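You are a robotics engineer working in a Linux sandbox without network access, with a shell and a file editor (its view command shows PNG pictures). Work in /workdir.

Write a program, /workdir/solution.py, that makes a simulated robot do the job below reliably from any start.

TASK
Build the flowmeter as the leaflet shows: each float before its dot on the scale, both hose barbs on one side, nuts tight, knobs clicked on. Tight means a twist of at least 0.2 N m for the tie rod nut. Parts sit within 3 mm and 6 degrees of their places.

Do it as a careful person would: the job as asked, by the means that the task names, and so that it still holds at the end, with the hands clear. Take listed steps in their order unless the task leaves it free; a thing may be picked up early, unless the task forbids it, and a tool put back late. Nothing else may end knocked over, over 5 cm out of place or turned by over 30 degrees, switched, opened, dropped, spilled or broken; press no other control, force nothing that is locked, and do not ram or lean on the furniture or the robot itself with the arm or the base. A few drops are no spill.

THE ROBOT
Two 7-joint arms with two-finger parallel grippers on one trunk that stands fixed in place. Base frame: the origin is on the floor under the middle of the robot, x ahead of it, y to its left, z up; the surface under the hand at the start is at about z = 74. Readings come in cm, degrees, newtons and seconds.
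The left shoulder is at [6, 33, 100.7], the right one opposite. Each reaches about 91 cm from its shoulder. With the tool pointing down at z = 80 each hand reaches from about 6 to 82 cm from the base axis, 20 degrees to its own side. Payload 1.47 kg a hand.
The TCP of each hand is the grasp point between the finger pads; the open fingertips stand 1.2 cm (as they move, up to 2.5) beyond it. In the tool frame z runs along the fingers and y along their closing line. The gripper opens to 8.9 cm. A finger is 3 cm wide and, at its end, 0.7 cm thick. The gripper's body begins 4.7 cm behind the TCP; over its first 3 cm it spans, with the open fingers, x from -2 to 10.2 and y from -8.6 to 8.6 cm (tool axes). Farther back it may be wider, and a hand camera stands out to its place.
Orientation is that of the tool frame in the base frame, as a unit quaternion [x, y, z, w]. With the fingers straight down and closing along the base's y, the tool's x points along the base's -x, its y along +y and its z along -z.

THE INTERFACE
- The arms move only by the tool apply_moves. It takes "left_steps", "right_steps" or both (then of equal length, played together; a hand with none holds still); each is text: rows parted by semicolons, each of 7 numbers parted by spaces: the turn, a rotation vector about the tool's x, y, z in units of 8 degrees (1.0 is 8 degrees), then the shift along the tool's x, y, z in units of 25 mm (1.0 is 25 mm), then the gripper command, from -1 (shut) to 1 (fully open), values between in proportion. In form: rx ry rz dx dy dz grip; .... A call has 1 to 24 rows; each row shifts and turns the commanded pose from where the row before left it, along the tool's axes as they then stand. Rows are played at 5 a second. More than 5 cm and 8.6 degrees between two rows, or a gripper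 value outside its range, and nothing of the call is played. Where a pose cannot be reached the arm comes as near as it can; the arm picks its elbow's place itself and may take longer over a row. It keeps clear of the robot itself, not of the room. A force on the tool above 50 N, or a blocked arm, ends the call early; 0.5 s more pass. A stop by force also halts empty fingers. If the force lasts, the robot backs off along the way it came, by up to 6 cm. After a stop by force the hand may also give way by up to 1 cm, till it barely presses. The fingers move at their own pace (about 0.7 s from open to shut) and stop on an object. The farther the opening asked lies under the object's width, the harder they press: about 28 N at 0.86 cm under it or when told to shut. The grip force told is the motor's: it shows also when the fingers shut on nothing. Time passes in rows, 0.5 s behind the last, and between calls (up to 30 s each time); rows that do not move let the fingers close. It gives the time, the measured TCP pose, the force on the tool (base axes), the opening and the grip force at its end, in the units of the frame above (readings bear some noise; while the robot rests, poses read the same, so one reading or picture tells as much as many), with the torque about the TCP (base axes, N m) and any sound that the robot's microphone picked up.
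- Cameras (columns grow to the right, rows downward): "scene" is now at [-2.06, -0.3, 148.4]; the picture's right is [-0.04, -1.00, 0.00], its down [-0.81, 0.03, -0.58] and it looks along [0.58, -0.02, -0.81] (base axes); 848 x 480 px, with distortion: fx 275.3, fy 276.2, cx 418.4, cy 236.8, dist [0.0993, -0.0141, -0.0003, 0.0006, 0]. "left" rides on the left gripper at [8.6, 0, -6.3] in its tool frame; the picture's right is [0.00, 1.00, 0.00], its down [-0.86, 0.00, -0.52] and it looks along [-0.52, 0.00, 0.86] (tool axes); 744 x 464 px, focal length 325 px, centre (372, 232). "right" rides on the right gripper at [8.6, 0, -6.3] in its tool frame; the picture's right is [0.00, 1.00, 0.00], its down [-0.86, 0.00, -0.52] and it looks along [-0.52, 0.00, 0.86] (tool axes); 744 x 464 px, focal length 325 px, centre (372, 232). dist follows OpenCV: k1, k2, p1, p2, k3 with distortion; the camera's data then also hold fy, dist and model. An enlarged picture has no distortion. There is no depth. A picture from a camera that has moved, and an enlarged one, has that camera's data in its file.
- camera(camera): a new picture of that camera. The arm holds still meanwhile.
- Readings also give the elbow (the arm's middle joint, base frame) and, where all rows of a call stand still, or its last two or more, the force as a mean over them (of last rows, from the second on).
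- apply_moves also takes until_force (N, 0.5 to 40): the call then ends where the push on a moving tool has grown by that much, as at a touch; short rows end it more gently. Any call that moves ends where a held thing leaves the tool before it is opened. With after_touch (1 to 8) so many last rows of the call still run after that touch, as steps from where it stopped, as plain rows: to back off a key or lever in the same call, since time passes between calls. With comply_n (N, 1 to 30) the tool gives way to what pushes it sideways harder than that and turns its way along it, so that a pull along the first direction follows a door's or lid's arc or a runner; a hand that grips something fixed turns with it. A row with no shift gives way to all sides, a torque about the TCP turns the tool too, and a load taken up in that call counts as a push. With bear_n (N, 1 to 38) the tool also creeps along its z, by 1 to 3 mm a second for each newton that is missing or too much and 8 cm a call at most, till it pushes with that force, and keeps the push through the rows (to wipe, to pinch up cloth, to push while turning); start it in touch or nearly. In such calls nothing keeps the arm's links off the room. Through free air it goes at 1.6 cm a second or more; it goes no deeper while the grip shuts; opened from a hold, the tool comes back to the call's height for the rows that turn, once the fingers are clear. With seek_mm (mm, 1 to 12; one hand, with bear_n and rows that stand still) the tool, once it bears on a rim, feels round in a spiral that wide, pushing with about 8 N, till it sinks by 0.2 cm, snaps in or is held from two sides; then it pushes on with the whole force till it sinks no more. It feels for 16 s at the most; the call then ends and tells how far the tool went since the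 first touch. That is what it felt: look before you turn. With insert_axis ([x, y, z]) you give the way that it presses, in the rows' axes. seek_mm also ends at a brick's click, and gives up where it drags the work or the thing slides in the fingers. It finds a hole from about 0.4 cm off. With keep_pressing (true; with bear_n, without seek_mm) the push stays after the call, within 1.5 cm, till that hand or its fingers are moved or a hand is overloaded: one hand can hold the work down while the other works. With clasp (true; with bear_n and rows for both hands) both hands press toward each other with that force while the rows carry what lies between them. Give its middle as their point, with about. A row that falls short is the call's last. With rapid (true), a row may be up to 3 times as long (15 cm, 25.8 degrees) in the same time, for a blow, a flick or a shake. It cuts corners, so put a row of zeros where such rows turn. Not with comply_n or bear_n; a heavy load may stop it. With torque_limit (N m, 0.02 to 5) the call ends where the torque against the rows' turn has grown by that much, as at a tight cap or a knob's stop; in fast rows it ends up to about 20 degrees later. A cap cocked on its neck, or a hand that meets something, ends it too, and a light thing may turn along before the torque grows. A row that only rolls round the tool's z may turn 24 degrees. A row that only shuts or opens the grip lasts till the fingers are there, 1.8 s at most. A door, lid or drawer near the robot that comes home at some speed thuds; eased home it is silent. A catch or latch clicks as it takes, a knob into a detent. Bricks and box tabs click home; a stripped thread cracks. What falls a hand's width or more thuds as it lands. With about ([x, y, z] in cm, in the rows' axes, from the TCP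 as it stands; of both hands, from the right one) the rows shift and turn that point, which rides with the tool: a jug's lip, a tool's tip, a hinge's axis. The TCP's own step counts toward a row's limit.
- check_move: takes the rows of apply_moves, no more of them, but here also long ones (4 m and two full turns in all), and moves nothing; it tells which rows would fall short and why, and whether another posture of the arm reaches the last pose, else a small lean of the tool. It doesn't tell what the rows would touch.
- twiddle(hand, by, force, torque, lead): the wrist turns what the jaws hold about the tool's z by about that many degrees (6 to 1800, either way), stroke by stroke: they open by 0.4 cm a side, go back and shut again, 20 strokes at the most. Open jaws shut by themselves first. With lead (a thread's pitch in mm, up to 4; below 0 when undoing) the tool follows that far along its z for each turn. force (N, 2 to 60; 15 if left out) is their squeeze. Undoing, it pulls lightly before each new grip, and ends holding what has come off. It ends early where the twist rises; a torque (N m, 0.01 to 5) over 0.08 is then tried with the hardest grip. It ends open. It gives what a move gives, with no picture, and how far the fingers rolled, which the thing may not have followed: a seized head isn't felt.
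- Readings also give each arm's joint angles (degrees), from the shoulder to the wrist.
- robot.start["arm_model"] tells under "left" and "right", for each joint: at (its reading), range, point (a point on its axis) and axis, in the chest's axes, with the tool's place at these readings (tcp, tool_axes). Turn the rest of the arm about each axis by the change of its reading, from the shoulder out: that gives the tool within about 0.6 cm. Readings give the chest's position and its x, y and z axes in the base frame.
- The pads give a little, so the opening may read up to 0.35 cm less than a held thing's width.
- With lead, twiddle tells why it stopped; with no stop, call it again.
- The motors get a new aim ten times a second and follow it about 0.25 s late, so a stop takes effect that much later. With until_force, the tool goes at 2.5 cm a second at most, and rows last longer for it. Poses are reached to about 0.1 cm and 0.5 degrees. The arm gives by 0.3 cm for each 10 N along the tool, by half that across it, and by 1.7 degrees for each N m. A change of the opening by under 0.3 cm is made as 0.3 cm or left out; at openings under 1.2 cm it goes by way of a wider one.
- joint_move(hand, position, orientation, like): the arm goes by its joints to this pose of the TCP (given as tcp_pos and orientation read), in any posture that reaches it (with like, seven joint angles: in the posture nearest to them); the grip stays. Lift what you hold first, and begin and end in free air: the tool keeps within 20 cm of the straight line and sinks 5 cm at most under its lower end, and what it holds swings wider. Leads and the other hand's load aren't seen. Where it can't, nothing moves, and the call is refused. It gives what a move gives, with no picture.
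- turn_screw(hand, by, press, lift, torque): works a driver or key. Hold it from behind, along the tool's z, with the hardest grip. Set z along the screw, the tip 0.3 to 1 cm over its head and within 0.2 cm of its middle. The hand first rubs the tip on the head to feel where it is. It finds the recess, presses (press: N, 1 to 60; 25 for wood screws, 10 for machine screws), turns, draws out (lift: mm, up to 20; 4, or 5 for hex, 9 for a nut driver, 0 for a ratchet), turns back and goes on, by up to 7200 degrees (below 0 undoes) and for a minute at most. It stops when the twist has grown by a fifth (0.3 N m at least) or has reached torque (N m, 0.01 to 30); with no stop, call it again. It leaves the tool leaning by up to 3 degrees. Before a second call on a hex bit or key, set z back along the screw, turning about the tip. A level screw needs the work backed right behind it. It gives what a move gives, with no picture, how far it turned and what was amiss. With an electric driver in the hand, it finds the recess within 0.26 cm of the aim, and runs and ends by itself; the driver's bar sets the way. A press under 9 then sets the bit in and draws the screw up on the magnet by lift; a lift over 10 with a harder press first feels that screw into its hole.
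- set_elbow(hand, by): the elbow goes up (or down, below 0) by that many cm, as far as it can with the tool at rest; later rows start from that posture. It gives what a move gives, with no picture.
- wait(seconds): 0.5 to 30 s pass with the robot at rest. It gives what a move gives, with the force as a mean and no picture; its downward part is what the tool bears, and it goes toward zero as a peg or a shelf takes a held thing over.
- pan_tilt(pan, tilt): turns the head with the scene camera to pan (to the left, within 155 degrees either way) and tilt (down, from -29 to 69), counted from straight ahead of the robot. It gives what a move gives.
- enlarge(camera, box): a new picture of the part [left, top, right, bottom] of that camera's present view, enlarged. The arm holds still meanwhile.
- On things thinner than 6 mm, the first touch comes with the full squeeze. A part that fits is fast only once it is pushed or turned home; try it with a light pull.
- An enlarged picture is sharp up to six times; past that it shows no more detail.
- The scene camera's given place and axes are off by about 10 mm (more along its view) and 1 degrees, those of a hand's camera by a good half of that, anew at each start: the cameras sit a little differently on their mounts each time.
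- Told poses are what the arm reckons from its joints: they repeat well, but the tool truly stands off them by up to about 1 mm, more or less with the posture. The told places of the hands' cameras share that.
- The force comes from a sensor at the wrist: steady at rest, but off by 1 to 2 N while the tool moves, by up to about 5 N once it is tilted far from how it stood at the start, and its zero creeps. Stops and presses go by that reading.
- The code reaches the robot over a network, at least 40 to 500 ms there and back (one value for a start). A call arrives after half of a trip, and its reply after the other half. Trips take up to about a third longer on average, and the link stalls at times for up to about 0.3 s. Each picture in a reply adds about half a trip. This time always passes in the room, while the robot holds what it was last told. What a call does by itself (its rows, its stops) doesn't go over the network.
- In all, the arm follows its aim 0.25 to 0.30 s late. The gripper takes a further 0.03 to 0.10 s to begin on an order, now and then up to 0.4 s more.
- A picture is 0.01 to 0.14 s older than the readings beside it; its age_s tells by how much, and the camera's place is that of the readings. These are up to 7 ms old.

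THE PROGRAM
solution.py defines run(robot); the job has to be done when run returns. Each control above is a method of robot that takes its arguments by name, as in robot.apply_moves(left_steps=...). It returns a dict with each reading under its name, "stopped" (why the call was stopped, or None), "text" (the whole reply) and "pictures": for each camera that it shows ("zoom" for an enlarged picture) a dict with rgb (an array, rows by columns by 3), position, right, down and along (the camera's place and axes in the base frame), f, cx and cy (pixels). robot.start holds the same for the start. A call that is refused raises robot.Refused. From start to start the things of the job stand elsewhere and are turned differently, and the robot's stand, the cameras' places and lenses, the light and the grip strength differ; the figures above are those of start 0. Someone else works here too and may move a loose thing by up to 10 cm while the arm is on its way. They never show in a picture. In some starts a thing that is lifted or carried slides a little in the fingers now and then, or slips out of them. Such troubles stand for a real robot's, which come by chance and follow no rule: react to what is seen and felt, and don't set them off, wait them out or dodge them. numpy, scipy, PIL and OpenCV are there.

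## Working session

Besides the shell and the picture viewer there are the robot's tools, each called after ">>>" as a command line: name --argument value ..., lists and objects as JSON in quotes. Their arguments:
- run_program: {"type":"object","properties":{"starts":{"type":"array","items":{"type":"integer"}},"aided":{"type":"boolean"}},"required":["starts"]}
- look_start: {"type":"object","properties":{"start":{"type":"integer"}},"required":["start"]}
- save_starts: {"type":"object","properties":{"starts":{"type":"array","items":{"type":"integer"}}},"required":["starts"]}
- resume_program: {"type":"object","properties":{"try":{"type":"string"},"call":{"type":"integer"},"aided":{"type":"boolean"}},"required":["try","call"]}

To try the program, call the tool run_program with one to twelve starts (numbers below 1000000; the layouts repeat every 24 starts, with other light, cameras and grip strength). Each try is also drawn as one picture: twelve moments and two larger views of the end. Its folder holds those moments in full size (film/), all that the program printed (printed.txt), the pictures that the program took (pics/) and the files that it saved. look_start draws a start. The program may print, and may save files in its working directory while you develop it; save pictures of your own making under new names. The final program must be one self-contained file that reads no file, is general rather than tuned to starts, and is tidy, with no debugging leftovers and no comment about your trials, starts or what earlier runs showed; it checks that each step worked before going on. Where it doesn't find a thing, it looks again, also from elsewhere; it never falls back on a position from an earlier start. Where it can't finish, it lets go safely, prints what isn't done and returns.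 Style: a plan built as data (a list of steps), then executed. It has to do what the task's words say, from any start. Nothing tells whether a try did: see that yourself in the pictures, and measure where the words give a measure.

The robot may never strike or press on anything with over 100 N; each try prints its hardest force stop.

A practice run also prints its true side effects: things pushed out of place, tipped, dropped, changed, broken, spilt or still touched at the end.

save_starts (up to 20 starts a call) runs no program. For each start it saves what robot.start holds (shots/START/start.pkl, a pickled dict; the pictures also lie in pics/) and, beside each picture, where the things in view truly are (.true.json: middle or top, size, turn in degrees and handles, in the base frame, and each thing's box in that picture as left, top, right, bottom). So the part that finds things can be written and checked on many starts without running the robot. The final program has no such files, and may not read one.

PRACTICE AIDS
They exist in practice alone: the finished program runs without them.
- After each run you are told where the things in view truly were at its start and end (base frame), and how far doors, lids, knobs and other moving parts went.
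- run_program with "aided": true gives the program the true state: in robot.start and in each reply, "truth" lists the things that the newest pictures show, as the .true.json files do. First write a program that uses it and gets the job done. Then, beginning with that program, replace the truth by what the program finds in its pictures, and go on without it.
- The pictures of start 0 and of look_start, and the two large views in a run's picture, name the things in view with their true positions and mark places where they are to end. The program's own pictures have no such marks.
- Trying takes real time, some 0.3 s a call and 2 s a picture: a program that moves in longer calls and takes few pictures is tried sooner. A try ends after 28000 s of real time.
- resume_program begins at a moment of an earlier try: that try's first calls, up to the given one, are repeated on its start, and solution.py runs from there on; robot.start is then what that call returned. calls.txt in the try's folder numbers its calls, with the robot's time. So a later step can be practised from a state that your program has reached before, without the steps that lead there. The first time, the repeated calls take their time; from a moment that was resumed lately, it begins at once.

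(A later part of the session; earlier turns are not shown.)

```bash
cd /workdir; sed -n 330,660p src/06_planning.py
```

```text
    if np.isinf(strain[0]) or np.linalg.norm(end - start) < 4:
        return None
    postures = np.linspace(arm.posture, final[0], 200)
    swing = chain.forward(postures)[0]
    load = carry(arm.load.pose, arm.load.kind.shape.cloud)
    points = np.vstack([load, fingers(arm.load.kind.width).cloud, BODY.cloud])

    def distances(spots):
        return np.linalg.norm(spots - start, axis=1), np.linalg.norm(spots - end, axis=1)

    def hand_over(spots):
        """For each spot: the hand's pose over it, at height zero, and a posture that is near that."""
        gone, left = distances(spots)
        stage = np.round(199 * np.clip((gone / (gone + left) - 0.12) / 0.68, 0, 1)).astype(int)
        poses = swing[stage]
        veer = heading_of(spots - chain.shoulder) - heading_of(poses[:, :3, 3] - chain.shoulder)
        veer = wrap(veer) * np.minimum(np.minimum(stage, 199 - stage) / 50, 1)
        poses[:, :3, 3] = 0
        return flats(spots, veer) @ poses, postures[stage]

    spots = GROUND.reshape(*GROUND_SHAPE, 3)[::2, ::2].reshape(-1, 3) * (1, 1, 0)
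    spots = spots[sum(distances(spots)) < np.linalg.norm(end - start) + 45]
    poses, wide = hand_over(spots)[0], Relief(space.cloud, 2.5)
    poses[:, 2, 3] = wide.lift(poses, points[np.unique(np.round(points / 2.5), axis=0, return_index=True)[1]])
    wrists = carry(poses, [-WRIST * Z])[:, 0] - chain.shoulder
    tolls = (1 + 0.4 * (poses[:, 2, 3] - poses[:, 2, 3].min()) + 6 * (wide.at(spots) > TABLE + 0.5)
             + (np.maximum(14 - space.bench.inland(spots), 0) / 4) ** 2
             + (np.maximum(np.linalg.norm(wrists, axis=1) - FULL_STRETCH + 7, 0) / 1.5) ** 2
             + (np.maximum(28 - np.linalg.norm(wrists[:, :2], axis=1), 0) / 2) ** 2)
    line = cheapest_way(spots, tolls, start, end)
    poses, seeds = hand_over(line)
    heights = Relief(space.cloud, 1.25).lift(poses, points) + 1.5
    heights[[0, -1]] = np.maximum(heights[[0, -1]], (arm.aim[2, 3], goal[2, 3]))
    ramps = 2 * np.linalg.norm(line[1] - line[0]) * np.abs(np.arange(len(line))[:, None] - np.arange(len(line)))
    poses[:, 2, 3] = (heights - ramps).max(1)
    postures, strain = chain.solve(poses, seeds)
    if np.isinf(strain).any() or np.abs(np.diff(postures, axis=0)).max() > 20 or any(
            space.arm_gap(chain, posture) < 1.5 for posture in postures[::6]):
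        return None
    return [[poses[0]], list(poses[1:]), [goal]]


def tow(rod, bearing, length):
    """How the base moves when the rod at x = rod is drawn along a straight way: the rest follows like a trailer."""
    lag = np.degrees(2 * np.arctan(np.tan(np.radians(bearing / 2)) * np.exp(-length / 16.5)))
    return flat(rod, 0, 0, bearing) @ shift(length * np.sign(rod)) @ turn(Z, -lag) @ shift(-rod)


TOW_LENGTHS = np.arange(2, 21, 2)
TOWS = grid(RODS, range(-105, 106, 15), TOW_LENGTHS)
TOW_MOTIONS = np.array([tow(*row) for row in TOWS])
FOOTPRINT = Box((-11, 11), (-5, 5), (-1, 1))


class Planner:
    """Chooses hands, holds and poses. It avoids hand poses near the shunned ones, which have led to setbacks."""

    def __init__(self, bench, arms):
        self.bench, self.arms, self.shunned = bench, arms, []

    def space(self, *without):
        return Space(self.bench, self.arms, without)

    def nearest_arm(self, point):
        return min(self.arms, key=lambda arm: np.linalg.norm(arm.chain.shoulder - point))

    def transfer(self, thing, goal, asides=(0,)):
        """The best way for one hand to bring a thing to a goal, or None."""
        space, start, end = self.space(thing), Site.of_thing(thing), Site.of_goal(goal, thing.kind)
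        foot = max(TABLE, carry(thing.pose, thing.kind.shape.cloud)[:, 2].min())
        floors = foot + LEDGES if (thing.fallen or any(asides)) and thing.kind not in PLATES else [TABLE]
        ways = [way for floor, aside in grid(floors, asides) for way in grips(thing, goal, floor, aside)]
        best, bound, options = None, 25.0, []
        if not ways:
            return None
        for arm in self.arms:
            rated = []
            for site, column in ((start, 2), (end, 3)):
                poses = np.concatenate([way[column] for way in ways])
                cuts = np.cumsum([len(way[column]) for way in ways])[:-1]
                rated.append(zip(*(np.split(values, cuts) for values in (poses, *site.rate(arm, poses, self.shunned)))))
            options += [(way[0] + 0.4 * arm.parked, arm, way[1], *ends) for way, *ends in zip(ways, *rated)]
        options.sort(key=lambda option: option[0] + option[3][2].min() + option[4][2].min())
        for cost, arm, hold, picks, places in options:
            if cost + picks[2].min() + places[2].min() >= bound:
                break
            placing, place = end.cheapest(space, arm, *places, bound - cost - picks[2].min())
            if place is not None:
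                picking, pick = start.cheapest(space, arm, *picks, bound - cost - placing)
                if pick is not None:
                    bound = cost + placing + picking
                    best = Transfer(bound, arm, thing, hold, pick, place, goal)
        return best

    def placing(self, arm, goal):
        """The best pose in which a hand lets go of its load at a goal, or None."""
        poses, site = goal.poses @ inverse(arm.load.pose), replace(Site.of_goal(goal, arm.load.kind), least_gap=-0.25)
        poses = poses[lean_of(poses) < goal.lean + 10]
        if len(poses):
            return site.cheapest(self.space(), arm, poses, *site.rate(arm, poses, self.shunned), np.inf)[1]
        return None

    def lookout(self, arm, point, suits=None):
        """A pose of the hand for a close look at a point. suits tells which directions from it to the eye will do."""
        poses = np.concatenate([frame(point + height * Z) @ SPINS @ turn(Y, 180 + pitch) @ shift(z=-2.5)
                                for pitch, height in grid((-30, -15, 0, 15, 30), (2.5, 6))])
        if suits:
            poses = poses[suits(unit((poses @ MOUNT)[:, :3, 3] - point))]
        site = Site(arm.opening, 0.0, point, 35, 0.8)
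        _, pose = site.cheapest(self.space(), arm, poses, *site.rate(arm, poses, self.shunned + [arm.aim]), np.inf)
        if pose is None:
            raise Setback("there is no room for a close look")
        return pose

    # -- dragging what cannot be taken

    def stroke(self, thing, tips, opening, motions, costs=0.0):
        """The best way to drag a thing through motions with the fingertips in one of the poses tips, or None."""
        space, poses = self.space(thing), tips @ shift(z=-fingertip(opening))
        space.cloud = np.vstack([space.cloud] + [carry(inverse(motion), space.cloud) for motion in motions])
        site, options = Site(opening, LOOK_HEIGHT, tips[0, :3, 3], 11), []
        for arm in self.arms:
            postures, total = site.rate(arm, poses, self.shunned)
            later = postures
            for motion in motions:
                later, strain = arm.chain.solve(motion @ poses, later)
                total += strain / len(motions)
            options.append((*site.cheapest(space, arm, poses, postures, total + costs, 30.0), arm))
        _, pose, arm = min(options, key=lambda option: option[0])
        return None if pose is None else Stroke(arm, pose, opening, motions)

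    def dragging(self, thing):
        """A stroke of the shut fingertips that drags a thing away from what hems it in, or None."""
        space, cloud, shape = self.space(thing), carry(thing.pose, thing.kind.shape.cloud), thing.kind.shape
        way = max(DRAGS * (1 if thing.kind.round else 2), key=lambda way: sum(
            space.gap(shape, frame(share * way) @ thing.pose, cloud[:, 2].min() + 0.2)
            for share in (0.1, 0.2, 0.4, 0.7, 1)) + min(8, self.bench.inland(thing.middle + way) - way @ way / 4) / 2)
        if thing.kind.round:
            spots, radius = thing.middle + np.outer((0, 0.4, 0.9), unit(way)), shape.high[0] + 0.1
        elif thing.kind is BLOCK:
            spots, radius = carry(thing.pose, grid((-6.3, 6.3), [0], [1.2])), 1.2
        elif slant(thing) > 45:
            downhill = unit(thing.pose[:3, 1] * (1, 1, 0)) * np.sign(thing.pose[2, 1])
            spots, radius = thing.middle + np.outer((3.3, 1.5, 0), downhill), 1.0
        else:
            spots, radius = cloud[cloud[:, 2] > cloud[:, 2].max() - 0.7].mean(0) + np.outer((0, 0.5), unit(way)), 1.0
        tips = np.concatenate([touching(spot[:2], cloud[np.linalg.norm((cloud - spot)[:, :2], axis=1) < radius, 2].max())
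                               for spot in spots])
        return self.stroke(thing, tips, 0.0, [frame(way / 2), frame(way)], 2 * np.abs(tips[:, :3, 1] @ unit(way)))

    def rolling(self, block):
        """A stroke that tips the block off its side, by the edge that is nearest to its bottom, or None."""
        way = -unit(block.pose[:3, 2] * (1, 1, 0))
        if self.space(block).gap(block.kind.shape, frame(3.3 * way) @ block.pose, TABLE + 0.2) < 0.1:
            return None
        edges = carry(block.pose, grid((-6.3, 6.3), [np.sign(block.pose[2, 1]) * block.kind.shape.high[1]], [0]))
        tips = np.concatenate([touching(edge[:2], edge[2], [0]) for edge in edges])
        tips[:, :3, 3] += np.outer(np.abs(way @ tips[:, :3, :2]) @ (1.57, 0.7) - 0.6, way)
        return self.stroke(block, tips, 0.0, [frame(1.5 * way), frame(3 * way)])

    def slide_tolls(self, plate, places):
        """What it costs a lying plate to pass over places, given as x, y and heading."""
        square = carry(spots_at(places), SQUARE)
        small = [thing for thing in self.bench.things if thing.kind.colour or thing.kind is BLOCK]
        tolls = 1 + (np.maximum(7 - self.bench.inland(places), 0) / 3) ** 2
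        for without, margin, toll in (([], 0.7, 2), (small, 0.5, 20), (small, 2.0, 0.4), (small, 4.0, 0.1)):
            tolls += toll * (Relief(self.bench.cloud([plate, *without]), margin).at(square) > TABLE + 0.1).sum(1)
        return tolls

    def brink(self, plate, goal):
        """The handiest spot at the rim from which a lying plate can be brought to a goal."""
        points = GROUND[np.abs(self.bench.inland(GROUND)) < CELL / 2][::4]
        spots = np.array([self.bench.edge_at(point) @ shift(-BRINK) @ turn(Z, skew)
                          for point in points for skew in (0, -25, 25, -45, 45)])
        start, was = place_of(spot_of(plate)), plate.pose
        ways = np.array([place_of(spot, start) for spot in spots]) - start
        tolls = self.slide_tolls(plate, (start + np.concatenate(np.multiply.outer(spaced(0, 1, 0.1), ways))))
        tolls = tolls.reshape(-1, len(spots))
        costs = np.minimum(tolls, 5).mean(0) * np.linalg.norm(ways * SLIDE_UNITS, axis=1) + 4 * tolls[-1]
        for arm in self.arms:
            costs += 2 * np.maximum(30 - np.linalg.norm((spots[:, :3, 3] - arm.chain.shoulder)[:, :2], axis=1), 0)
        for _ in range(60):
            best = np.argmin(costs)
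            costs[np.linalg.norm((ways - ways[best]) * SLIDE_UNITS, axis=1) < 5] = np.inf
            plate.pose = laid(plate, spots[best])
            transfer, plate.pose = self.transfer(plate, goal), was
            if transfer:
                return spots[best]
        raise Setback(f"there is no place to scoop up the {plate.kind.name}")

    def slide_way(self, plate, brink):
        """The spots over which a lying plate is best slid to the brink."""
        start = place_of(spot_of(plate))
        ends = np.array([start, place_of(brink, start)]) * SLIDE_UNITS
        nodes = grid(*(np.arange(low, high, 2 * CELL) for low, high in
                       zip(ends.min(0) - (18, 18, 6), ends.max(0) + (18, 18, 6))))
        nodes = nodes[self.bench.inland(nodes) > BRINK]
        return spots_at(cheapest_way(nodes, self.slide_tolls(plate, nodes / SLIDE_UNITS), *ends) / SLIDE_UNITS)

    def sliding(self, plate, way):
        """A stroke of the spread fingertips that takes a lying plate over the first part of its way, or None."""
        tips = touching(carry(way[0], -X)[:2], TABLE + plate.kind.width)
        pace = np.hypot(*np.multiply(apart(way[0], way[1]), SLIDE_UNITS[1:]))
        strokes = (self.stroke(plate, tips, SPREAD, [way[round(index)] @ inverse(way[0]) for index in
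                                                     spaced(0, 1, 0.2)[1:] * min(len(way) - 1, length / pace)])
                   for length in (11, 7, 4, 2))
        return next(filter(None, strokes), None)

    # -- halts on the table

    def halts(self, thing, stance, arms, keep_out=np.zeros((0, 3)), drop=0.0):
        """Goals on bare parts of the table where a thing may be put down, the handiest for these arms first."""
        bench, shape = self.bench, thing.kind.shape
        spots = GROUND[bench.bare & (bench.inland(GROUND) > 3)][::5]
        headings = range(0, 360 if stance == 90 or not thing.kind.round else 1, 30)
        poses = np.array([resting(thing.kind, stance, 0, 0, heading) for heading in headings])
        length = (shape.high - shape.middle) * (Z if thing.kind.round else X)
        spine = carry(poses, shape.middle + np.outer(spaced(-1, 1, 3 / length.sum()), length)) + spots[:, None, None]
        taken = cKDTree(np.vstack([bench.cloud([thing])[::3], keep_out])[:, :2])
        room = np.minimum(taken.query(spine[..., :2])[0] - shape.high[1], bench.inland(spine) - 2).min(-1)
        costs = 0.3 * np.maximum(0, 8 - room.max(1)) ** 1.5 + 0.02 * np.linalg.norm(spots - thing.middle, axis=1)
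        for arm in arms:
            costs += ((np.linalg.norm((spots - arm.chain.shoulder)[:, :2], axis=1) - 50) / 12) ** 2
        costs[room.max(1) < 2] = np.inf
        for _ in range(8):
            if np.isfinite(costs).any():
                best = np.argmin(costs)
                costs[np.linalg.norm(spots - spots[best], axis=1) < 6] = np.inf
                roomy = shift(*spots[best, :2], drop) @ poses[room[best] >= np.clip(room[best].max() - 1, 2, 4)]
                yield Goal(np.concatenate([spun(thing.kind, pose) for pose in roomy]), firm=not drop)

    def detour(self, thing, goal):
        """A transfer on the table after which a part can be brought to its goal, or None."""
        now, was = stance_of(thing.pose), thing.pose
        arms = [self.nearest_arm(point) for point in (thing.middle, goal.poses[0, :3, 3])]
        asides = next((asides for asides in ((0,), (-1, 1))
                       if self.transfer(thing, Goal(spun(thing.kind, was)), asides)), None)
        if thing.kind in PLATES or not asides:
            return None
        for stance in [now] if any(asides) else {0: [0], 90: [90, 0], 180: [90, 180]}[now]:
            drop = 0.7 * (stance != now and thing.kind in SMALL)
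            for halt in self.halts(thing, stance, arms, drop=drop):
                options, groups = [], min(6, len(halt.poses)) if stance == 90 or not thing.kind.round else 1
                for poses in np.array_split(halt.poses, groups):
                    if first := self.transfer(thing, replace(halt, poses=poses), asides):
                        thing.pose = shift(z=-drop) @ first.place @ first.hold
                        second = self.transfer(thing, goal)
                        thing.pose = was
                        if second or now == 180 or any(asides):
                            options.append((first.cost + (second.cost if second else 25), first))
                if options:
                    return min(options, key=lambda option: option[0])[1]
        return None

    def clearing(self, thing, toward, keep_out):
        """A transfer that takes a thing off the ground that is to be kept free, or None."""
        arms = [self.nearest_arm(point) for point in (thing.middle, toward)]
        transfers = (self.transfer(thing, halt) for halt in self.halts(thing, stance_of(thing.pose), arms, keep_out))
        return next(filter(None, transfers), None)

    # -- drawing the base within reach

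    def remoteness(self, poses):
        """For poses of the base: a cost for its rods, columns and slots being far from the arms that serve them."""
        def beyond(points, reach, source=None):
            away = [np.linalg.norm((carry(poses, points) - arm.chain.shoulder)[..., :2], axis=-1)
                    for arm in ([self.nearest_arm(source.middle)] if source else self.arms)]
            return (np.maximum(np.min(away, axis=0) - reach, 0) ** 2).sum(-1)

        return (beyond(grid(RODS, [0], [0]), 61.5) + beyond(grid(COLUMNS, [0], [0]), 72, self.bench.one(RACK))
                + beyond(grid([0], (-SLOT, SLOT), [0]), 64, self.bench.one(STAND)))

    def tow_series(self, base):
        """Series of one or two rows of TOWS that are worth their effort, the best first, with the things they sweep."""
        others = [thing for thing in self.bench.things if thing is not base and not thing.on]
        outlines = [1.5 * np.unique(np.round(carry(thing.pose, thing.kind.shape.cloud) * (1, 1, 0) / 1.5), axis=0)
                    for thing in others]
        points, firsts = np.vstack(outlines) + TABLE * Z, np.cumsum([0] + [len(outline) for outline in outlines[:-1]])
        tolls = np.array([5 if thing.kind.colour else 12 if thing.kind is BLOCK else 1e4 for thing in others])

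        def gaps(poses):
            return np.minimum.reduceat(FOOTPRINT.distance(carry(inverse(poses), points)), firsts, axis=-1)

        def onward(pose, swept):
            """For each tow from a pose: where the base ends, the things swept by then, and the cost of both."""
            poses = pose @ TOW_MOTIONS
            over_the_rim = self.bench.inland(carry(poses, FOOTPRINT.surface(30))).min(1) < 1.5
            hits = np.column_stack([gaps(poses) < margins, over_the_rim]).reshape(-1, len(TOW_LENGTHS), len(others) + 1)
            hits = np.logical_or.accumulate(hits, axis=1).reshape(len(poses), -1)
            swept = swept | hits[:, :-1]
            return poses, swept, self.remoteness(poses) + swept @ tolls + 1e4 * hits[:, -1]

        margins = np.minimum([10 if thing.kind is LEAFLET else 2.5 for thing in others], gaps(base.pose) - 0.5)
        series, efforts, worth = [], 3 + 0.1 * TOWS[:, 2], self.remoteness(base.pose) - 3
        for first, (pose, swept, cost) in enumerate(zip(*onward(base.pose, False))):
            if swept @ tolls + efforts[first] < worth and cost < 1e4:
                _, both, costs = onward(pose, swept)
                second = np.argmin(costs + efforts)
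                series += [(cost + efforts[first], [first], swept),
                           (costs[second] + efforts[first] + efforts[second], [first, second], both[second])]
        return [(TOWS[rows], [thing for thing, hit in zip(others, swept) if hit])
                for cost, rows, swept in sorted(series, key=lambda entry: entry[0]) if cost < worth]

    def course(self, base):
        """The next tow that brings the base nearer, or None if there is no need or no way."""
        space = self.space()
        for tows, swept in self.tow_series(base)[:20]:
            rod = Thing(ROD, base.pose @ shift(tows[0, 0]))
            way = carry(base.pose @ tow(*tows[0]), tows[0, 0] * X) - rod.pose[:3, 3]
            poses = np.concatenate([begin for _, _, begin, _ in grips(rod, Goal(spun(ROD, rod.pose), lean=50))])
            site, options = replace(Site.of_thing(rod), raised=ROD_LOOK_HEIGHT), []
            for arm in self.arms:
                postures, costs = site.rate(arm, poses, self.shunned)
                costs += site.rate(arm, shift(*way) @ poses, ())[1]
                options.append((*site.cheapest(space, arm, poses, postures, costs, 30.0), arm))
            _, grip, arm = min(options, key=lambda option: option[0])
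            if grip is not None:
                passed = [base.pose]
                for x, bearing, length in tows:
                    passed += [passed[-1] @ tow(x, bearing, part) for part in spaced(0, length, 2)]
                ground = carry(np.array(passed), FOOTPRINT.surface(2.0) * (1.1, 1.2, 0)).reshape(-1, 3)
                return Course(*tows[0], arm, grip, swept, ground)
        return None
```

```bash
cd /workdir; cat src/07_arm.py src/08_cell.py
```

```text
# ---------------------------------------------------------------- the arms

class Link:
    """The robot's controls, its latest readings and the sounds that it has heard."""

    def __init__(self, robot):
        self.robot, self.readings, self.sounds = robot, dict(robot.start), ""

    def call(self, control, **arguments):
        try:
            reply = getattr(self.robot, control)(**arguments)
        except self.robot.Refused as refusal:
            raise Setback(f"{control} was refused: {refusal}") from refusal
        self.readings.update(reply)
        self.sounds += str(reply.get("heard", ""))
        return reply

    def clicked(self):
        return "snap" in self.sounds or "click" in self.sounds


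class Arm:
    """One arm with its gripper and camera."""

    def __init__(self, link, side):
        self.link, self.side = link, side
        start = link.readings
        self.chain = Chain(start["arm_model"][side],
                           frame(start["chest position"], np.transpose(start["chest axes"])))
        self.mount, self.table, self.lens = MOUNT, None, None
        self.aim, self.opening = self.pose, FULL_OPENING  # what it was last told
        self.load = None   # the thing in the fingers, posed in the tool frame
        self.tries = 0     # how often the load has been taken to a seat
        self.perch = None  # the height from which the hand went down to work
        self.parked = False

    def read(self, name):
        return np.array(self.link.readings[f"{self.side}_{name}"], float)

    @property
    def pose(self):
        return frame(self.read("tcp_pos"), Rotation.from_quat(self.read("orientation")).as_matrix())

    @property
    def posture(self):
        return self.read("joint angles")

    @property
    def width(self):
        return float(self.read("width"))

    def holds(self, kind):
        """Whether the fingers have stopped on a thing of that kind's width."""
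        return kind.width - min(0.35, kind.width / 2) < self.width < kind.width + 0.25

    def play(self, targets, **options):
        """Moves by one row to each target. Tells why it was stopped, if it was."""
        for first in range(0, len(targets), 24):
            rows = []
            for target in targets[first:first + 24]:
                change, self.aim = inverse(self.aim) @ target, target
                row = *rotation_vector(change) / 8, *change[:3, 3] / 2.5, 2 * self.opening / FULL_OPENING - 1
                rows.append(" ".join(f"{number:.6f}" for number in row))
            try:
                stopped = self.link.call("apply_moves", **{f"{self.side}_steps": ";".join(rows)}, **options)["stopped"]
            except Setback:
                self.aim = self.pose
                raise
            if stopped:
                self.aim = self.pose
                return stopped
        return None

    def rows_along(self, poses, step):
        """Evenly spaced targets from the present aim through the poses."""
        poses = [self.aim, *poses]
        marks = np.cumsum([0] + [max(np.divide(apart(a, b), (step, 8))) + 1e-9 for a, b in zip(poses, poses[1:])])
        places = np.interp(spaced(0, marks[-1], 1)[1:], marks, np.arange(len(poses)))
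        return [between(poses[k], poses[k + 1], place - k)
                for place, k in zip(places, np.minimum(places.astype(int), len(poses) - 2))]

    def follow(self, *legs, step=4.5):
        """Moves through free air along legs of poses, with a short halt at each corner."""
        start, targets = self.aim, []
        for leg in legs:
            if len(leg) > 1 or max(np.divide(apart(self.aim, leg[0]), (0.05, 0.3))) > 1:
                targets += [self.aim] * bool(targets) + self.rows_along(leg, step)
                self.aim = targets[-1]
        self.aim = start
        stopped = self.play(targets)
        distance, angle = apart(self.aim, self.pose)
        self.aim = self.pose
        if stopped or distance > 0.7 or angle > 3:
            raise Setback(f"the {self.side} hand did not arrive: {stopped or 'it fell short'}")

    def rise(self, height):
        self.follow([shift(z=height) @ self.aim], step=0.6)

    def back_off(self):
        """Lifts the hand straight up to where it came down from."""
        perch, self.perch = self.perch, None
        if perch and perch > self.aim[2, 3]:
            self.rise(perch - self.aim[2, 3])

    def settle(self, goal, point):
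        """Goes to a pose, and trims what is left of the error at a point that rides with the tool."""
        self.follow([goal], step=1.5)
        for _ in range(3):
            error = carry(goal, point) - carry(self.pose, point)
            if np.linalg.norm(error[:2]) < 0.055:
                break
            self.play([shift(*error[:2]) @ self.aim])

    def feel(self, goal, force, step):
        """Moves until the push on the tool has grown by that force. Tells whether it did."""
        return bool(self.play(self.rows_along([goal], step), until_force=force))

    def grip(self, opening):
        self.opening = opening
        self.play([self.aim])

    def raise_elbow(self):
        """Brings the elbow back up if it has wandered to a side."""
        if abs(self.posture[2]) > 30:
            self.link.call("set_elbow", hand=self.side, by=25)
            self.aim = self.pose

    def camera_at(self, pose):
        return Camera(pose @ self.mount, *self.lens)

    def snap(self, point=None, span=None):
        """A picture: the whole of the camera's view, or enlarged to show span cm around a point."""
        if point is None:
            picture = Picture(self.link.call("camera", camera=self.side)["pictures"][self.side], self.table)
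            self.table, self.lens = picture.table, (picture.f, picture.centre, picture.size)
            return picture
        camera = self.camera_at(self.pose)
        half = camera.size * np.clip(span * camera.scale(point) / camera.size[1], 1 / 6, 1) / 2
        middle = np.clip(camera.project(point), half, camera.size - half)
        box = [int(round(edge)) for edge in (*(middle - half), *(middle + half))]
        return Picture(self.link.call("enlarge", camera=self.side, box=box)["pictures"]["zoom"], self.table)

    def look(self, point=None, span=None):
        """A new view, with the fingers in its way."""
        picture = self.snap(point, span)
        return View(picture, self.pose @ self.mount, [(fingers(round(self.width, 2)), self.pose)])

    def held(self):
        """The load as a list of (shape, pose) pairs."""
        return [(self.load.kind.shape, self.pose @ self.load.pose)] if self.load else []

    def calibrate(self):
        """Finds how the camera sits on the hand from the look of the fingers. Gives a wide view, taken first."""
        wide, pose, width = self.snap(), self.pose, self.width
        self.mount, _ = calibrate([(wide, width)])
        for opening in (3.5, 2.5, 4.5):
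            self.grip(opening)
            close = self.snap(carry(self.pose, 1.2 * Z), 5.5)
            self.mount, support = calibrate([(wide, width), (close, self.width)])
            if support > 0.6:
                return View(wide, pose @ self.mount, [(fingers(width), pose)])
        self.mount = MOUNT
        raise Setback(f"the {self.side} camera does not show the fingers clearly")


# ---------------------------------------------------------------- moving about, and looking for things

HIGH = TABLE + 32
NEARBY = spaced(-2, 2, 0.2)


class Cell:
    """The two arms at the bench. One of them works while the other is parked."""

    def __init__(self, robot):
        self.link = Link(robot)
        self.arms = [Arm(self.link, side) for side in ("left", "right")]
        self.bench = Bench()
        self.planner = Planner(self.bench, self.arms)
        self.ahead = robot.start["head pan, tilt"][0]
        self.watch = None  # where the latest work was done

    def carriers(self):
        return [arm for arm in self.arms if arm.load]

    def travel(self, arm, goal, opening=None):
        """Takes a hand to a pose by a free way, once the other one is parked. An empty one gets that opening."""
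        for other in self.arms:
            if other is not arm:
                self.park(other)
        arm.parked, arm.perch = False, None
        self.move_over(arm, goal, arm.opening if arm.load or opening is None else opening)
        arm.perch = goal[2, 3]

    def move_over(self, arm, goal, opening):
        space = self.planner.space()
        distance, angle = apart(arm.aim, goal)
        widest = arm.load.kind.width if arm.load else max(opening, arm.opening)
        if distance < 2.5 and angle < 9 and space.under_way(goal, widest, arm.load) > 0.3:
            arm.opening = opening
            arm.follow([goal], step=1.5)
            return
        arm.raise_elbow()
        legs = arm.load and low_route(space, arm, goal) or plan_route(space, arm, goal, widest)
        log("route", len(legs[1]), [round(leg[-1][2, 3] - TABLE, 1) for leg in legs]) if arm.load else None  # DEV
        arm.opening = opening
        arm.follow(*legs, step=2.0 if arm.load else 4.5)

    def park(self, arm):
        if not arm.parked:
            bearing = self.ahead + 80 * np.sign(arm.chain.shoulder[1])
            spot = flat(*arm.chain.shoulder[:2], HIGH, bearing) @ shift(42) @ turn(X, 180)
            self.move_over(arm, spot, arm.opening)
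            arm.parked = True

    def viewpoints(self, arm):
        """Poses over the table from which the hand's camera looks down."""
        poses = np.array([flat(*arm.chain.shoulder[:2], height, bearing) @ shift(reach) @ turn(Y, -lean) @ turn(X, 180)
                          for bearing, reach, lean, height in grid(range(-120, 121, 15), (28, 40, 52, 64), (10, 40),
                                                                   [HIGH])])
        poses = poses[self.bench.inland(poses[:, :3, 3] + 22 * unit(poses[:, :3, 0] * (1, 1, 0))) > 0]
        return poses[arm.chain.solve(poses)[1] < 1.5] if len(poses) else poses

    def survey(self, done, near=None, views=(), limit=7):
        """Looks at the table from one place after another, most of all near a point, until done(views) holds."""
        views, cells = list(views), GROUND.reshape(*GROUND_SHAPE, 3)[::4, ::4].reshape(-1, 3)
        for count in range(limit + 1):
            if views:
                self.bench.update(views)
            if (result := done(views)) or count == limit:
                return result
            reach = np.min([np.linalg.norm((cells - arm.chain.shoulder)[:, :2], axis=1) for arm in self.arms], axis=0)
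            worth = (reach < 88) * np.clip(1 + self.bench.inland(cells) / 12, 0, 1)
            if near is not None:
                worth *= 0.01 + np.exp(-0.5 * (np.linalg.norm((cells - near)[:, :2], axis=1) / 12) ** 2)
            for view in views:
                seen = view.lookup(view.colours, cells) * (view.scale(cells) > 5)
                worth *= np.select([seen == TAN, seen > 0], [0.05, 0.5], 1)
            options = []
            for arm in self.carriers() or self.arms:
                clear = ~arm.camera_at(np.eye(4)).silhouette([(fingers(1.5), np.eye(4))], 10)
                for pose in self.viewpoints(arm):
                    camera = arm.camera_at(pose)
                    gain = worth @ (camera.lookup(clear, cells) * np.clip(camera.scale(cells) - 5, 0, 3))
                    fresh = all(np.linalg.norm(camera.eye - view.eye) > 9 for view in views)
                    options.append((gain * fresh * (1 - 0.2 * arm.parked), arm, pose))
            _, arm, pose = max(options, key=lambda option: option[0], default=(0, None, None))
            if arm is None:
                raise Setback("the table is not in sight")
            self.travel(arm, pose, 1.5)
            views.append(arm.look().behind(arm.held()))

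    def look_at(self, arm, point, suits=None):
        """A wide view from near a point, and from another side than the earlier ones."""
        self.planner.shunned.append(self.planner.lookout(arm, point, suits))
        self.travel(arm, self.planner.shunned[-1], 2.5)
        return arm.look()

    def study(self, kind, view, point):
        """Measures from two more sides a fallen round part that a view shows toward a point. Gives it, or None."""
        arm, (colour, height), close = self.planner.nearest_arm(point), kind.beacon, []
        for reach in (height, 0):
            back, earlier = view.eye - point, view
            points = point + grid(NEARBY, NEARBY, spaced(-2.5, 2.5 + reach, 0.2)) @ [X, Y, back / back[2]]
            focus = np.maximum(points.mean(0), (-np.inf, -np.inf, TABLE + height))
            view = self.look_at(arm, focus, lambda ways: angle_between(ways, back) > 30)
            point = crossing([earlier, view], colour, self.bench.decoys(kind), points)
            if point is None:
                return None
            close.append(arm.look(point, 7 if kind.colour else 24))
        others = placed(thing for thing in self.bench.near(point) if thing.on or not thing.kind.colour)
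        found = fit_fallen([view.behind(others) for view in close], kind, point)
        log("study", kind.name, found, carry(found.pose, kind.shape.middle), round(angle_between(found.pose[:3, 2], Z)), told(self, kind))  # DEV
        return self.bench.add_fallen(kind, found.pose) if found.support > 0.6 else None

    def trace(self, kind):
        """Looks from side after side for a plate or the block around its last pose, until two fits agree."""
        last, views, before = self.bench.last[kind], [], None
        spot = np.append(carry(last, kind.shape.middle)[:2], TABLE + 18)
        for count in range(7):
            views.append(self.look_at(self.planner.nearest_arm(spot), spot, lambda ways: np.all(
                [angle_between(ways, back) > 30 for back in [-Z] + [view.eye - spot for view in views[-2:]]], axis=0)))
            found = count > 1 and fit_tumbled(views[-5:], kind, last, placed(self.bench.near(spot - 15 * Z)))
            log("trace", kind.name, found, found and carry(found.pose, kind.shape.middle), found and (round(angle_between(found.pose[:3, 2], Z)), round(heading_of(found.pose[:3, 0]))), told(self, kind)) if count > 1 else None  # DEV
            if found and found.support > 0.5:
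                if before and max(np.divide(apart(before.pose, found.pose), (0.6, 5))) < 1:
                    return self.bench.add_fallen(kind, found.pose)
                spot[:2], before = carry(found.pose, kind.shape.middle)[:2], found
        return None

    def search(self, kind, limit=7):
        """Looks for one more thing of a kind, first where the latest work was done. Gives it, or None."""
        if kind in (*PLATES, BLOCK) and not self.carriers():
            self.bench.forget(*(thing for thing in self.bench.things if thing.kind is kind and thing.fallen))
            with suppress(Setback):
                if kind in self.bench.last and not self.bench.one(kind) and (thing := self.trace(kind)):
                    return thing
        known, tried, near = self.bench.loose(kind), [], self.watch
        among_things = kind.round and near is not None and not self.carriers()

        def found(views):
            loose = self.bench.loose(kind)
            if len(loose) > len(known):
                return next(thing for thing in loose if thing not in known)
            points = self.bench.suspects(views[-1], kind) if among_things and views else []
            points = [point for point in points if all(np.linalg.norm(point - other) > 2.5 for other in tried)]
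            for point in sorted(points, key=lambda point: np.linalg.norm((point - near)[:2]))[:2]:
                tried.append(point)
                with suppress(Setback):
                    if thing := self.study(kind, views[-1], point):
                        return thing
            return None

        views = []
        if among_things:
            with suppress(Setback):
                views.append(self.look_at(self.planner.nearest_arm(near), np.append(near[:2], TABLE + 14)))
        return self.survey(found, near, views, limit)

    def accounted_for(self, kind):
        """Whether all things of a kind are known: loose, in a hand or built in."""
        return self.bench.count(kind) + sum(arm.load.kind is kind for arm in self.carriers()) >= STOCK[kind]

    def need(self, kind):
        """The loose things of a kind, searched for if none is known."""
        if not self.bench.loose(kind) and not self.search(kind):
            self.bench.forget(*(thing for thing in self.bench.things if thing.lost and thing.kind in (*SMALL, BLOCK)))
            raise Setback(f"no {kind.name} is to be found")
        return self.bench.loose(kind)

    def refit(self, thing, views, doubt=FLAT_DOUBT, pivot=None):
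        """Measures a large thing anew in close views. If they do not show it there, it counts as lost."""
        others = [other for other in self.bench.near(thing.middle) if thing not in (other, other.on)]
        views, shape = [view.behind(placed(others)) for view in views], self.bench.whole(thing)
        level = flat(*thing.pose[:2, 3], TABLE, heading_of(thing.pose[:3, 0]))
        found = prefer(*(fit(views, shape, guess, doubt, (0, 0, 0.15, 0.25, 0.25, 0), pivot, tries=2)
                         for guess in (level, thing.pose)), 0)
        log("refit", thing.kind.name, found, inverse(thing.pose) @ found.pose)  # DEV
        if found.support < 0.45 or found.tested < 100:
            thing.lost = True
            raise Setback(f"the {thing.kind.name} is not where it was")
        self.bench.move(thing, found.pose)

    def neighbours(self, thing):
        """What a thing stands on and what else stands there, as (shape, pose) pairs."""
        return placed(other for other in self.bench.things if other is not thing and thing.on in (other, other.on))

    def inspect(self, arm, thing):
        """Measures a thing from above before it is taken. Gives it as it is now known."""
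        kind = thing.kind
        if kind.colour and not thing.on and not thing.fallen:
            return self.identify(arm, thing)
        if kind in PLATES and thing.fallen:
            return thing
        wide = arm.look()
        if thing.on or not (kind.round or thing.fallen):
            self.refit(thing.on or thing, [wide])
        if kind.round or thing.fallen:
            others, top = self.neighbours(thing), carry(thing.pose, kind.zone[1] * Z)
            found = fit([wide.behind(others), arm.look(top, 6).behind(others)], kind.shape, thing.pose,
                        (0.5, 0.5, 0, 0, 0, 0), (0, 0, 0.05, 1.5, 1.5, 2 * thing.fallen), frame(thing.middle))
            log("inspect", kind.name, found, inverse(thing.pose) @ found.pose)  # DEV
            if found.support < 0.55:
                self.bench.forget(thing)
                raise Setback(f"the {kind.name} is not where it was")
            thing.pose = found.pose
        return thing

    def identify(self, arm, thing):
        """Tells which small part on the bare table is under the hand, and how it rests."""
        view, middle = arm.look(thing.middle, 11), thing.middle
        seen = [(other, hull) for other, hull in self.bench.note_small(view)
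                if other.kind.colour == thing.kind.colour and np.linalg.norm(other.middle - middle) < 4]
        if seen:
            other, hull = min(seen, key=lambda pair: np.linalg.norm(pair[0].middle - middle))
            kind, found = examine(view, other, hull)
            log("examine", kind and kind.name, found, found and found.pose, told(self, thing.kind))  # DEV
            if found and found.support > 0.65:
                other.kind, other.pose = kind, found.pose
                return other
        self.bench.forget(*self.bench.small_at(middle))
        if fallen := self.study(thing.kind, view, middle):
            return fallen
        self.bench.things.append(replace(thing, lost=True))
        raise Setback(f"the {thing.kind.name} is not where it was")
```

```bash
cd /workdir; cat src/09_skills.py | head -260
```

```text
# ---------------------------------------------------------------- taking, placing and fastening

SEARCH = ((0, 0), (0.12, 0), (-0.12, 0), (0, 0.12), (0, -0.12), (0.24, 0), (-0.24, 0))
NUT_PITCH_MM, NUT_TORQUE_NM = 1.25, 0.3
PLATE_TILT, PLATE_PLAY = 8.0, 1.3
KNOB_PRESS = 34.0


class Handler(Cell):
    """Takes things up and puts them down. Whatever goes wrong raises Setback."""

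    def fetch(self, things, *planners):
        """Takes one of the things after a close look, by the first planner that finds a transfer. Gives that."""
        def choose(things):
            for planner in planners:
                if transfers := list(filter(None, map(planner, things))):
                    return min(transfers, key=lambda transfer: transfer.cost)
            if kind.round or things[0].fallen:
                self.drag_out(things[0])
            raise Setback(f"there was no way to take the {kind.name} as it lay")

        kind, shunned = things[0].kind, len(self.planner.shunned)
        transfer = choose(things)
        for _ in range(4):
            arm, self.watch = transfer.arm, transfer.thing.middle
            self.planner.shunned.append(transfer.pick)
            self.travel(arm, shift(z=LOOK_HEIGHT) @ transfer.pick, kind.opening)
            thing = self.inspect(arm, transfer.thing)
            del self.planner.shunned[shunned:]
            if thing.kind is not kind:
                raise Setback(f"what seemed a {kind.name} is a {thing.kind.name}")
            transfer = choose([thing])
            log("plan", transfer)  # DEV
            distance, angle = apart(arm.aim, shift(z=LOOK_HEIGHT) @ transfer.pick)
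            if transfer.arm is arm and distance < 2.5 and angle < 17:
                self.grasp(transfer)
                return transfer
        raise Setback(f"no hold on the {kind.name} is settled on")

    def drag(self, thing, stroke):
        """Bears on a thing with the fingertips and drags it. It has then to be found anew."""
        arm = stroke.arm
        log("drag", thing.kind.name, arm.side, stroke.opening, stroke.start, stroke.motions[-1] @ stroke.start)  # DEV
        self.planner.shunned.append(stroke.start)
        self.travel(arm, shift(z=2.5) @ stroke.start, stroke.opening)
        thing.pose = stroke.motions[-1] @ thing.pose
        self.bench.forget(thing)
        self.watch = thing.middle
        if arm.feel(shift(z=-0.8) @ stroke.start, 3, 0.2):
            arm.play(arm.rows_along([motion @ arm.aim for motion in stroke.motions], 0.3),
                     bear_n=3 if thing.kind.round else 6)
            arm.aim, arm.opening = arm.pose, arm.opening + 0.5
        arm.back_off()

    def drag_out(self, thing):
        """Rolls the block upright, or drags a part that cannot be taken toward open ground."""
        thing.lost = True
        on_its_side = thing.kind is BLOCK and stance_of(thing.pose)
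        stroke = on_its_side and self.planner.rolling(thing) or self.planner.dragging(thing)
        if not stroke:
            raise Setback(f"there is no way to get at the {thing.kind.name}")
        self.drag(thing, stroke)

    def move_aside(self, thing, toward, ground):
        """Takes a thing off the ground that is to be kept free."""
        transfer = self.fetch([thing], partial(self.planner.clearing, toward=toward, keep_out=ground))
        self.set_down(transfer.arm, transfer.goal)

    def slide_out(self, plate, goal):
        """Slides a plate that lies flat to the table's edge, stroke by stroke, until its top stands over."""
        plate.pose = laid(plate, spot_of(plate))
        brink, shape = self.planner.brink(plate, goal), plate.kind.shape
        edge = self.bench.edge_at(brink[:3, 3])
        view = self.look_at(self.planner.nearest_arm(edge[:3, 3]), carry(edge, 6 * Z), lambda ways: ways @ edge[:3, 0] < 0)
        self.bench.note_small(view)
        brink = frame(self.bench.note_rim(view.behind(placed(self.bench.things)), edge) * edge[:3, 0]) @ brink
        log("brink", brink, edge)  # DEV
        for _ in range(12):
            if max(np.divide(apart(spot_of(plate), brink), (0.7, 7))) < 1:
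                return
            way = self.planner.slide_way(plate, brink)
            ground = carry(way[::3], SQUARE).reshape(-1, 3)
            swept = Relief(carry(way[::3], 0.75 * SQUARE + Z).reshape(-1, 3), 0.9)
            if things := [thing for thing in self.bench.things if not thing.on and thing.kind in (*SMALL, BLOCK)
                          and swept.at(carry(thing.pose, thing.kind.shape.cloud)).max() > TABLE]:
                self.move_aside(things[0], plate.middle, ground)
                continue
            stroke = self.planner.sliding(plate, way)
            if not stroke:
                self.drag_out(plate)
                break
            self.drag(plate, stroke)
            self.travel(stroke.arm, shift(z=8) @ stroke.arm.aim)
            view = stroke.arm.look().behind(placed(self.bench.near(plate.middle)))
            found = fit([view], shape, plate.pose, (2.5, 2.5, 0, 0, 0, 15), pivot=spot_of(plate))
            log("slid", found, inverse(spot_of(plate)) @ spot_of(replace(plate, pose=found.pose)), told(self, plate.kind))  # DEV
            if found.support < 0.5:
                break
            plate = self.bench.add_fallen(plate.kind, found.pose)
        raise Setback(f"the {plate.kind.name} has not come to the table's edge")

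    def close_on(self, arm, pose, kind, vias=()):
        """Comes to a pose, straight down or through the vias, and shuts the fingers on a thing of that kind."""
        self.planner.shunned.append(pose)
        opening, vias = arm.opening, vias or [shift(z=arm.perch - pose[2, 3] - 1) @ pose]
        arm.follow(vias[:1], step=1.5)
        if any(arm.feel(via, 6, 0.4) for via in (*vias[1:], pose)):
            raise Setback(f"the fingers met something on their way to the {kind.name}")
        arm.settle(pose, fingertip(kind.width) * Z)
        arm.grip(0.0)
        log("grip", kind.name, arm.width, arm.read("gripper_force"), arm.read("force"))  # DEV
        if not arm.holds(kind):
            arm.grip(opening)
            raise Setback(f"the fingers did not close on the {kind.name}")

    def grasp(self, transfer):
        arm, kind, vias = transfer.arm, transfer.thing.kind, ()
        if kind in PLATES and transfer.thing.fallen:
            arm.opening, vias = scoop(transfer.thing, transfer.pick)
        elif self.planner.space(transfer.thing).at_work(transfer.pick, kind.opening) < 0.4:
            arm.grip(kind.release)
        if kind is not TUBE or transfer.thing.fallen:
            self.bench.forget(transfer.thing)
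        self.close_on(arm, transfer.pick, kind, vias)
        origin = (inverse(arm.pose) @ transfer.pick @ transfer.hold)[:3, 3] * (1, 0, 1)
        arm.load, arm.tries = Thing(kind, frame(origin, transfer.hold[:3, :3])), 0
        self.bench.forget(transfer.thing)
        stopped = arm.feel(shift(z=LOOK_HEIGHT if transfer.thing.on else 2.0) @ arm.aim, 15, 0.5)
        self.check_load(arm)
        if stopped:
            self.let_go(arm).on = transfer.thing.on
            raise Setback(f"the {kind.name} does not come away")

    def check_load(self, arm):
        if not arm.holds(arm.load.kind):
            raise Setback(f"the {arm.load.kind.name} has slipped out of the fingers")

    def measure_hold(self, arm, views):
        """Finds how the load sits in the fingers, where it may have slid down. A rubber cup is squashed there."""
        kind, rigid = arm.load.kind, arm.pose @ arm.load.pose
        squash = np.diag([1, (arm.width + 0.03) / (2 * CUP.shape.high[1]), 1, 1]) if kind is CUP else np.eye(4)
        views = [view.behind(placed(thing for thing in self.bench.things if thing.kind is BASE or thing.seat))
                 for view in views]
        pivot = frame(carry(arm.pose, (fingertip(kind.width) - 0.7) * Z), rigid[:3, :3])

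        def search(sunk, along, up, angle, tries):
            found = fit(views, kind.shape, shift(z=-sunk) @ rigid @ squash, (along, 0, up, 0, angle, 0),
                        (0, 0.05, 0, 0.7, 0, 0.3 * (not kind.round)), pivot, tries)
            log("hold", kind.name, found, inverse(rigid @ squash) @ found.pose)  # DEV
            return found

        best = prefer(search(0, 0.3, 0.3, 4, 3), search(0.5, 0.6, 1.0, 8, 6), 0.03)
        if best.support < 0.65:
            best = prefer(best, search(0, 1.0, 1.2, 20, 6), 0.03)
        if best.support < 0.35:
            raise Setback(f"the {kind.name} does not show in the fingers")
        arm.load.pose = inverse(arm.pose) @ best.pose @ inverse(squash)

    def find_mouth(self, base, seat, view):
        """Where the mouth of the cup or tube at a seat is."""
        taker = next(thing for thing in self.bench.riders(base)
                     if thing.kind is seat.into and thing.seat and thing.seat.place[0] == seat.place[0])
        found = fit([view.behind(self.neighbours(taker))], taker.kind.shape, taker.pose, (0.3, 0.3, 0, 0, 0, 0))
        log("mouth", taker.kind.name, found, inverse(taker.pose) @ found.pose)  # DEV
        if found.support < 0.35:
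            raise Setback(f"the {taker.kind.name} does not show in its place")
        return carry(found.pose, taker.kind.shape.high[2] * Z)

    def take_aim(self, arm, goal, target):
        """Holds the load just above its target and measures both. Gives the target as corrected."""
        kind, across = arm.load.kind, target[:3, 1]
        aside = 4.0 * (kind is BLOCK and goal.seat is not None)
        sideways = aside * across * np.sign(across @ (arm.chain.shoulder - target[:3, 3]))
        self.travel(arm, frame(sideways + goal.hover * Z) @ target @ inverse(arm.load.pose))
        self.check_load(arm)
        near_end = 0 if kind.round else (kind.shape.high[0] - 1) * np.sign(arm.load.pose[0, 0])
        views = [arm.look(), arm.look(carry(arm.pose @ arm.load.pose, near_end * X) - sideways / 2, 7 + aside)]
        if kind not in PLATES:
            self.measure_hold(arm, views)
        if goal.seat:
            base, views = self.bench.one(BASE), [view.behind(arm.held()) for view in views]
            on_base = inverse(base.pose) @ target
            self.refit(base, views)
            target = base.pose @ on_base
            if goal.seat.into in (CUP, TUBE):
                target[:2, 3] = self.find_mouth(base, goal.seat, views[1])[:2]
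        return target

    def lead_in(self, arm, goal, target):
        """Starts a plate in its slot, corner first, however it has slid or swung in the fingers. Tells if it did.

        The corner feels for the deck beside the slot, dips into the slot and feels for its end. That tells how the
        plate hangs, so that it can be turned level.
        """
        plate = arm.load
        end = np.sign(carry(inverse(plate.pose), fingertip(0) * Z)[0])
        to_corner = shift(end * plate.kind.shape.high[0])
        slot_end = target @ shift(z=goal.entry) @ to_corner

        def corner():
            return (inverse(slot_end) @ arm.pose @ plate.pose @ to_corner)[:3, 3]

        def hold_corner(aside, height):
            tilted = slot_end @ shift(-end * PLATE_PLAY, aside, height) @ turn(Y, end * PLATE_TILT)
            arm.settle(tilted @ inverse(plate.pose @ to_corner), (plate.pose @ to_corner)[:3, 3])

        hold_corner(0.55 * np.sign(goal.seat.place[1]), 1.8)
        if not arm.feel(shift(z=-3.0) @ arm.aim, 3, 0.13):
            raise Setback(f"the {plate.kind.name} does not touch the base where it should")
        log("  square", corner(), arm.read("force"))  # DEV
        plate.pose = inverse(arm.pose) @ shift(z=-corner()[2]) @ arm.pose @ plate.pose
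        arm.rise(0.5)
        hold_corner(0, 0.4)
        if arm.feel(shift(z=-0.9) @ arm.aim, 3, 0.12):
            log("  lead-in stopped", corner())  # DEV
            return False
        if not arm.feel(frame(2.2 * PLATE_PLAY * end * slot_end[:3, 0]) @ arm.aim, 2.5, 0.12):
            log("  lead-in found no end", corner())  # DEV
            return False
        log("  lead-in", corner(), end, arm.read("force"), arm.read("moment"))  # DEV
        beyond, _, depth = corner()
        swung = np.degrees((beyond - 0.1 * end) / plate.kind.shape.high[2])
        pivot = slot_end @ shift(z=depth)
        if arm.feel(pivot @ turn(Y, -end * PLATE_TILT - swung) @ inverse(pivot) @ arm.aim, 4, 0.15):
            log("  levelling stopped", corner())  # DEV
            return False
        plate.pose = inverse(arm.pose) @ shift(z=pivot[2, 3] - (arm.pose @ plate.pose)[2, 3]) @ arm.pose @ plate.pose
        return True

    def insert(self, arm, goal, target):
        """Feels the load down to the target, giving way where it wedges. Tells whether it got there."""
        tool = target @ inverse(arm.load.pose)
        if np.linalg.norm((tool - arm.aim)[:2, 3]) > 0.6:
            arm.follow([shift(z=goal.hover) @ tool], step=1.5)
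        at_rest = arm.read("force")
        if arm.load.kind not in PLATES or not goal.seat:
            arm.settle(shift(z=goal.entry + 0.45) @ tool, arm.load.pose[:3, 3])
        elif not self.lead_in(arm, goal, target):
            return False
        tip = arm.load.pose[:3, 3]
        height = carry(arm.pose, tip)[2] - target[2, 3]
        for _ in range(4):
            arm.feel(shift(z=-height - 0.3 * goal.firm) @ arm.aim, goal.push, 0.12)
            self.check_load(arm)
            height, push = carry(arm.pose, tip)[2] - target[2, 3], (arm.read("force") - at_rest) * (1, 1, 0)
            log("  felt", carry(arm.pose, tip) - target[:3, 3], arm.read("force") - at_rest)  # DEV
            if height < goal.slack or height > goal.entry - 0.3 or np.linalg.norm(push) < 1:
                break
            arm.play([frame(0.07 * unit(push)) @ arm.aim])
        return height < goal.slack

    def deliver(self, arm, goal):
        """Lowers the load into its place at a goal, and keeps hold of it. Gives the pose that it was aimed at."""
        place = self.planner.placing(arm, goal)
        if place is None:
            raise Setback(f"there is no way to bring the {arm.load.kind.name} to its place")
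        self.planner.shunned.append(place)
        target, self.watch = place @ arm.load.pose, place[:3, 3]
```

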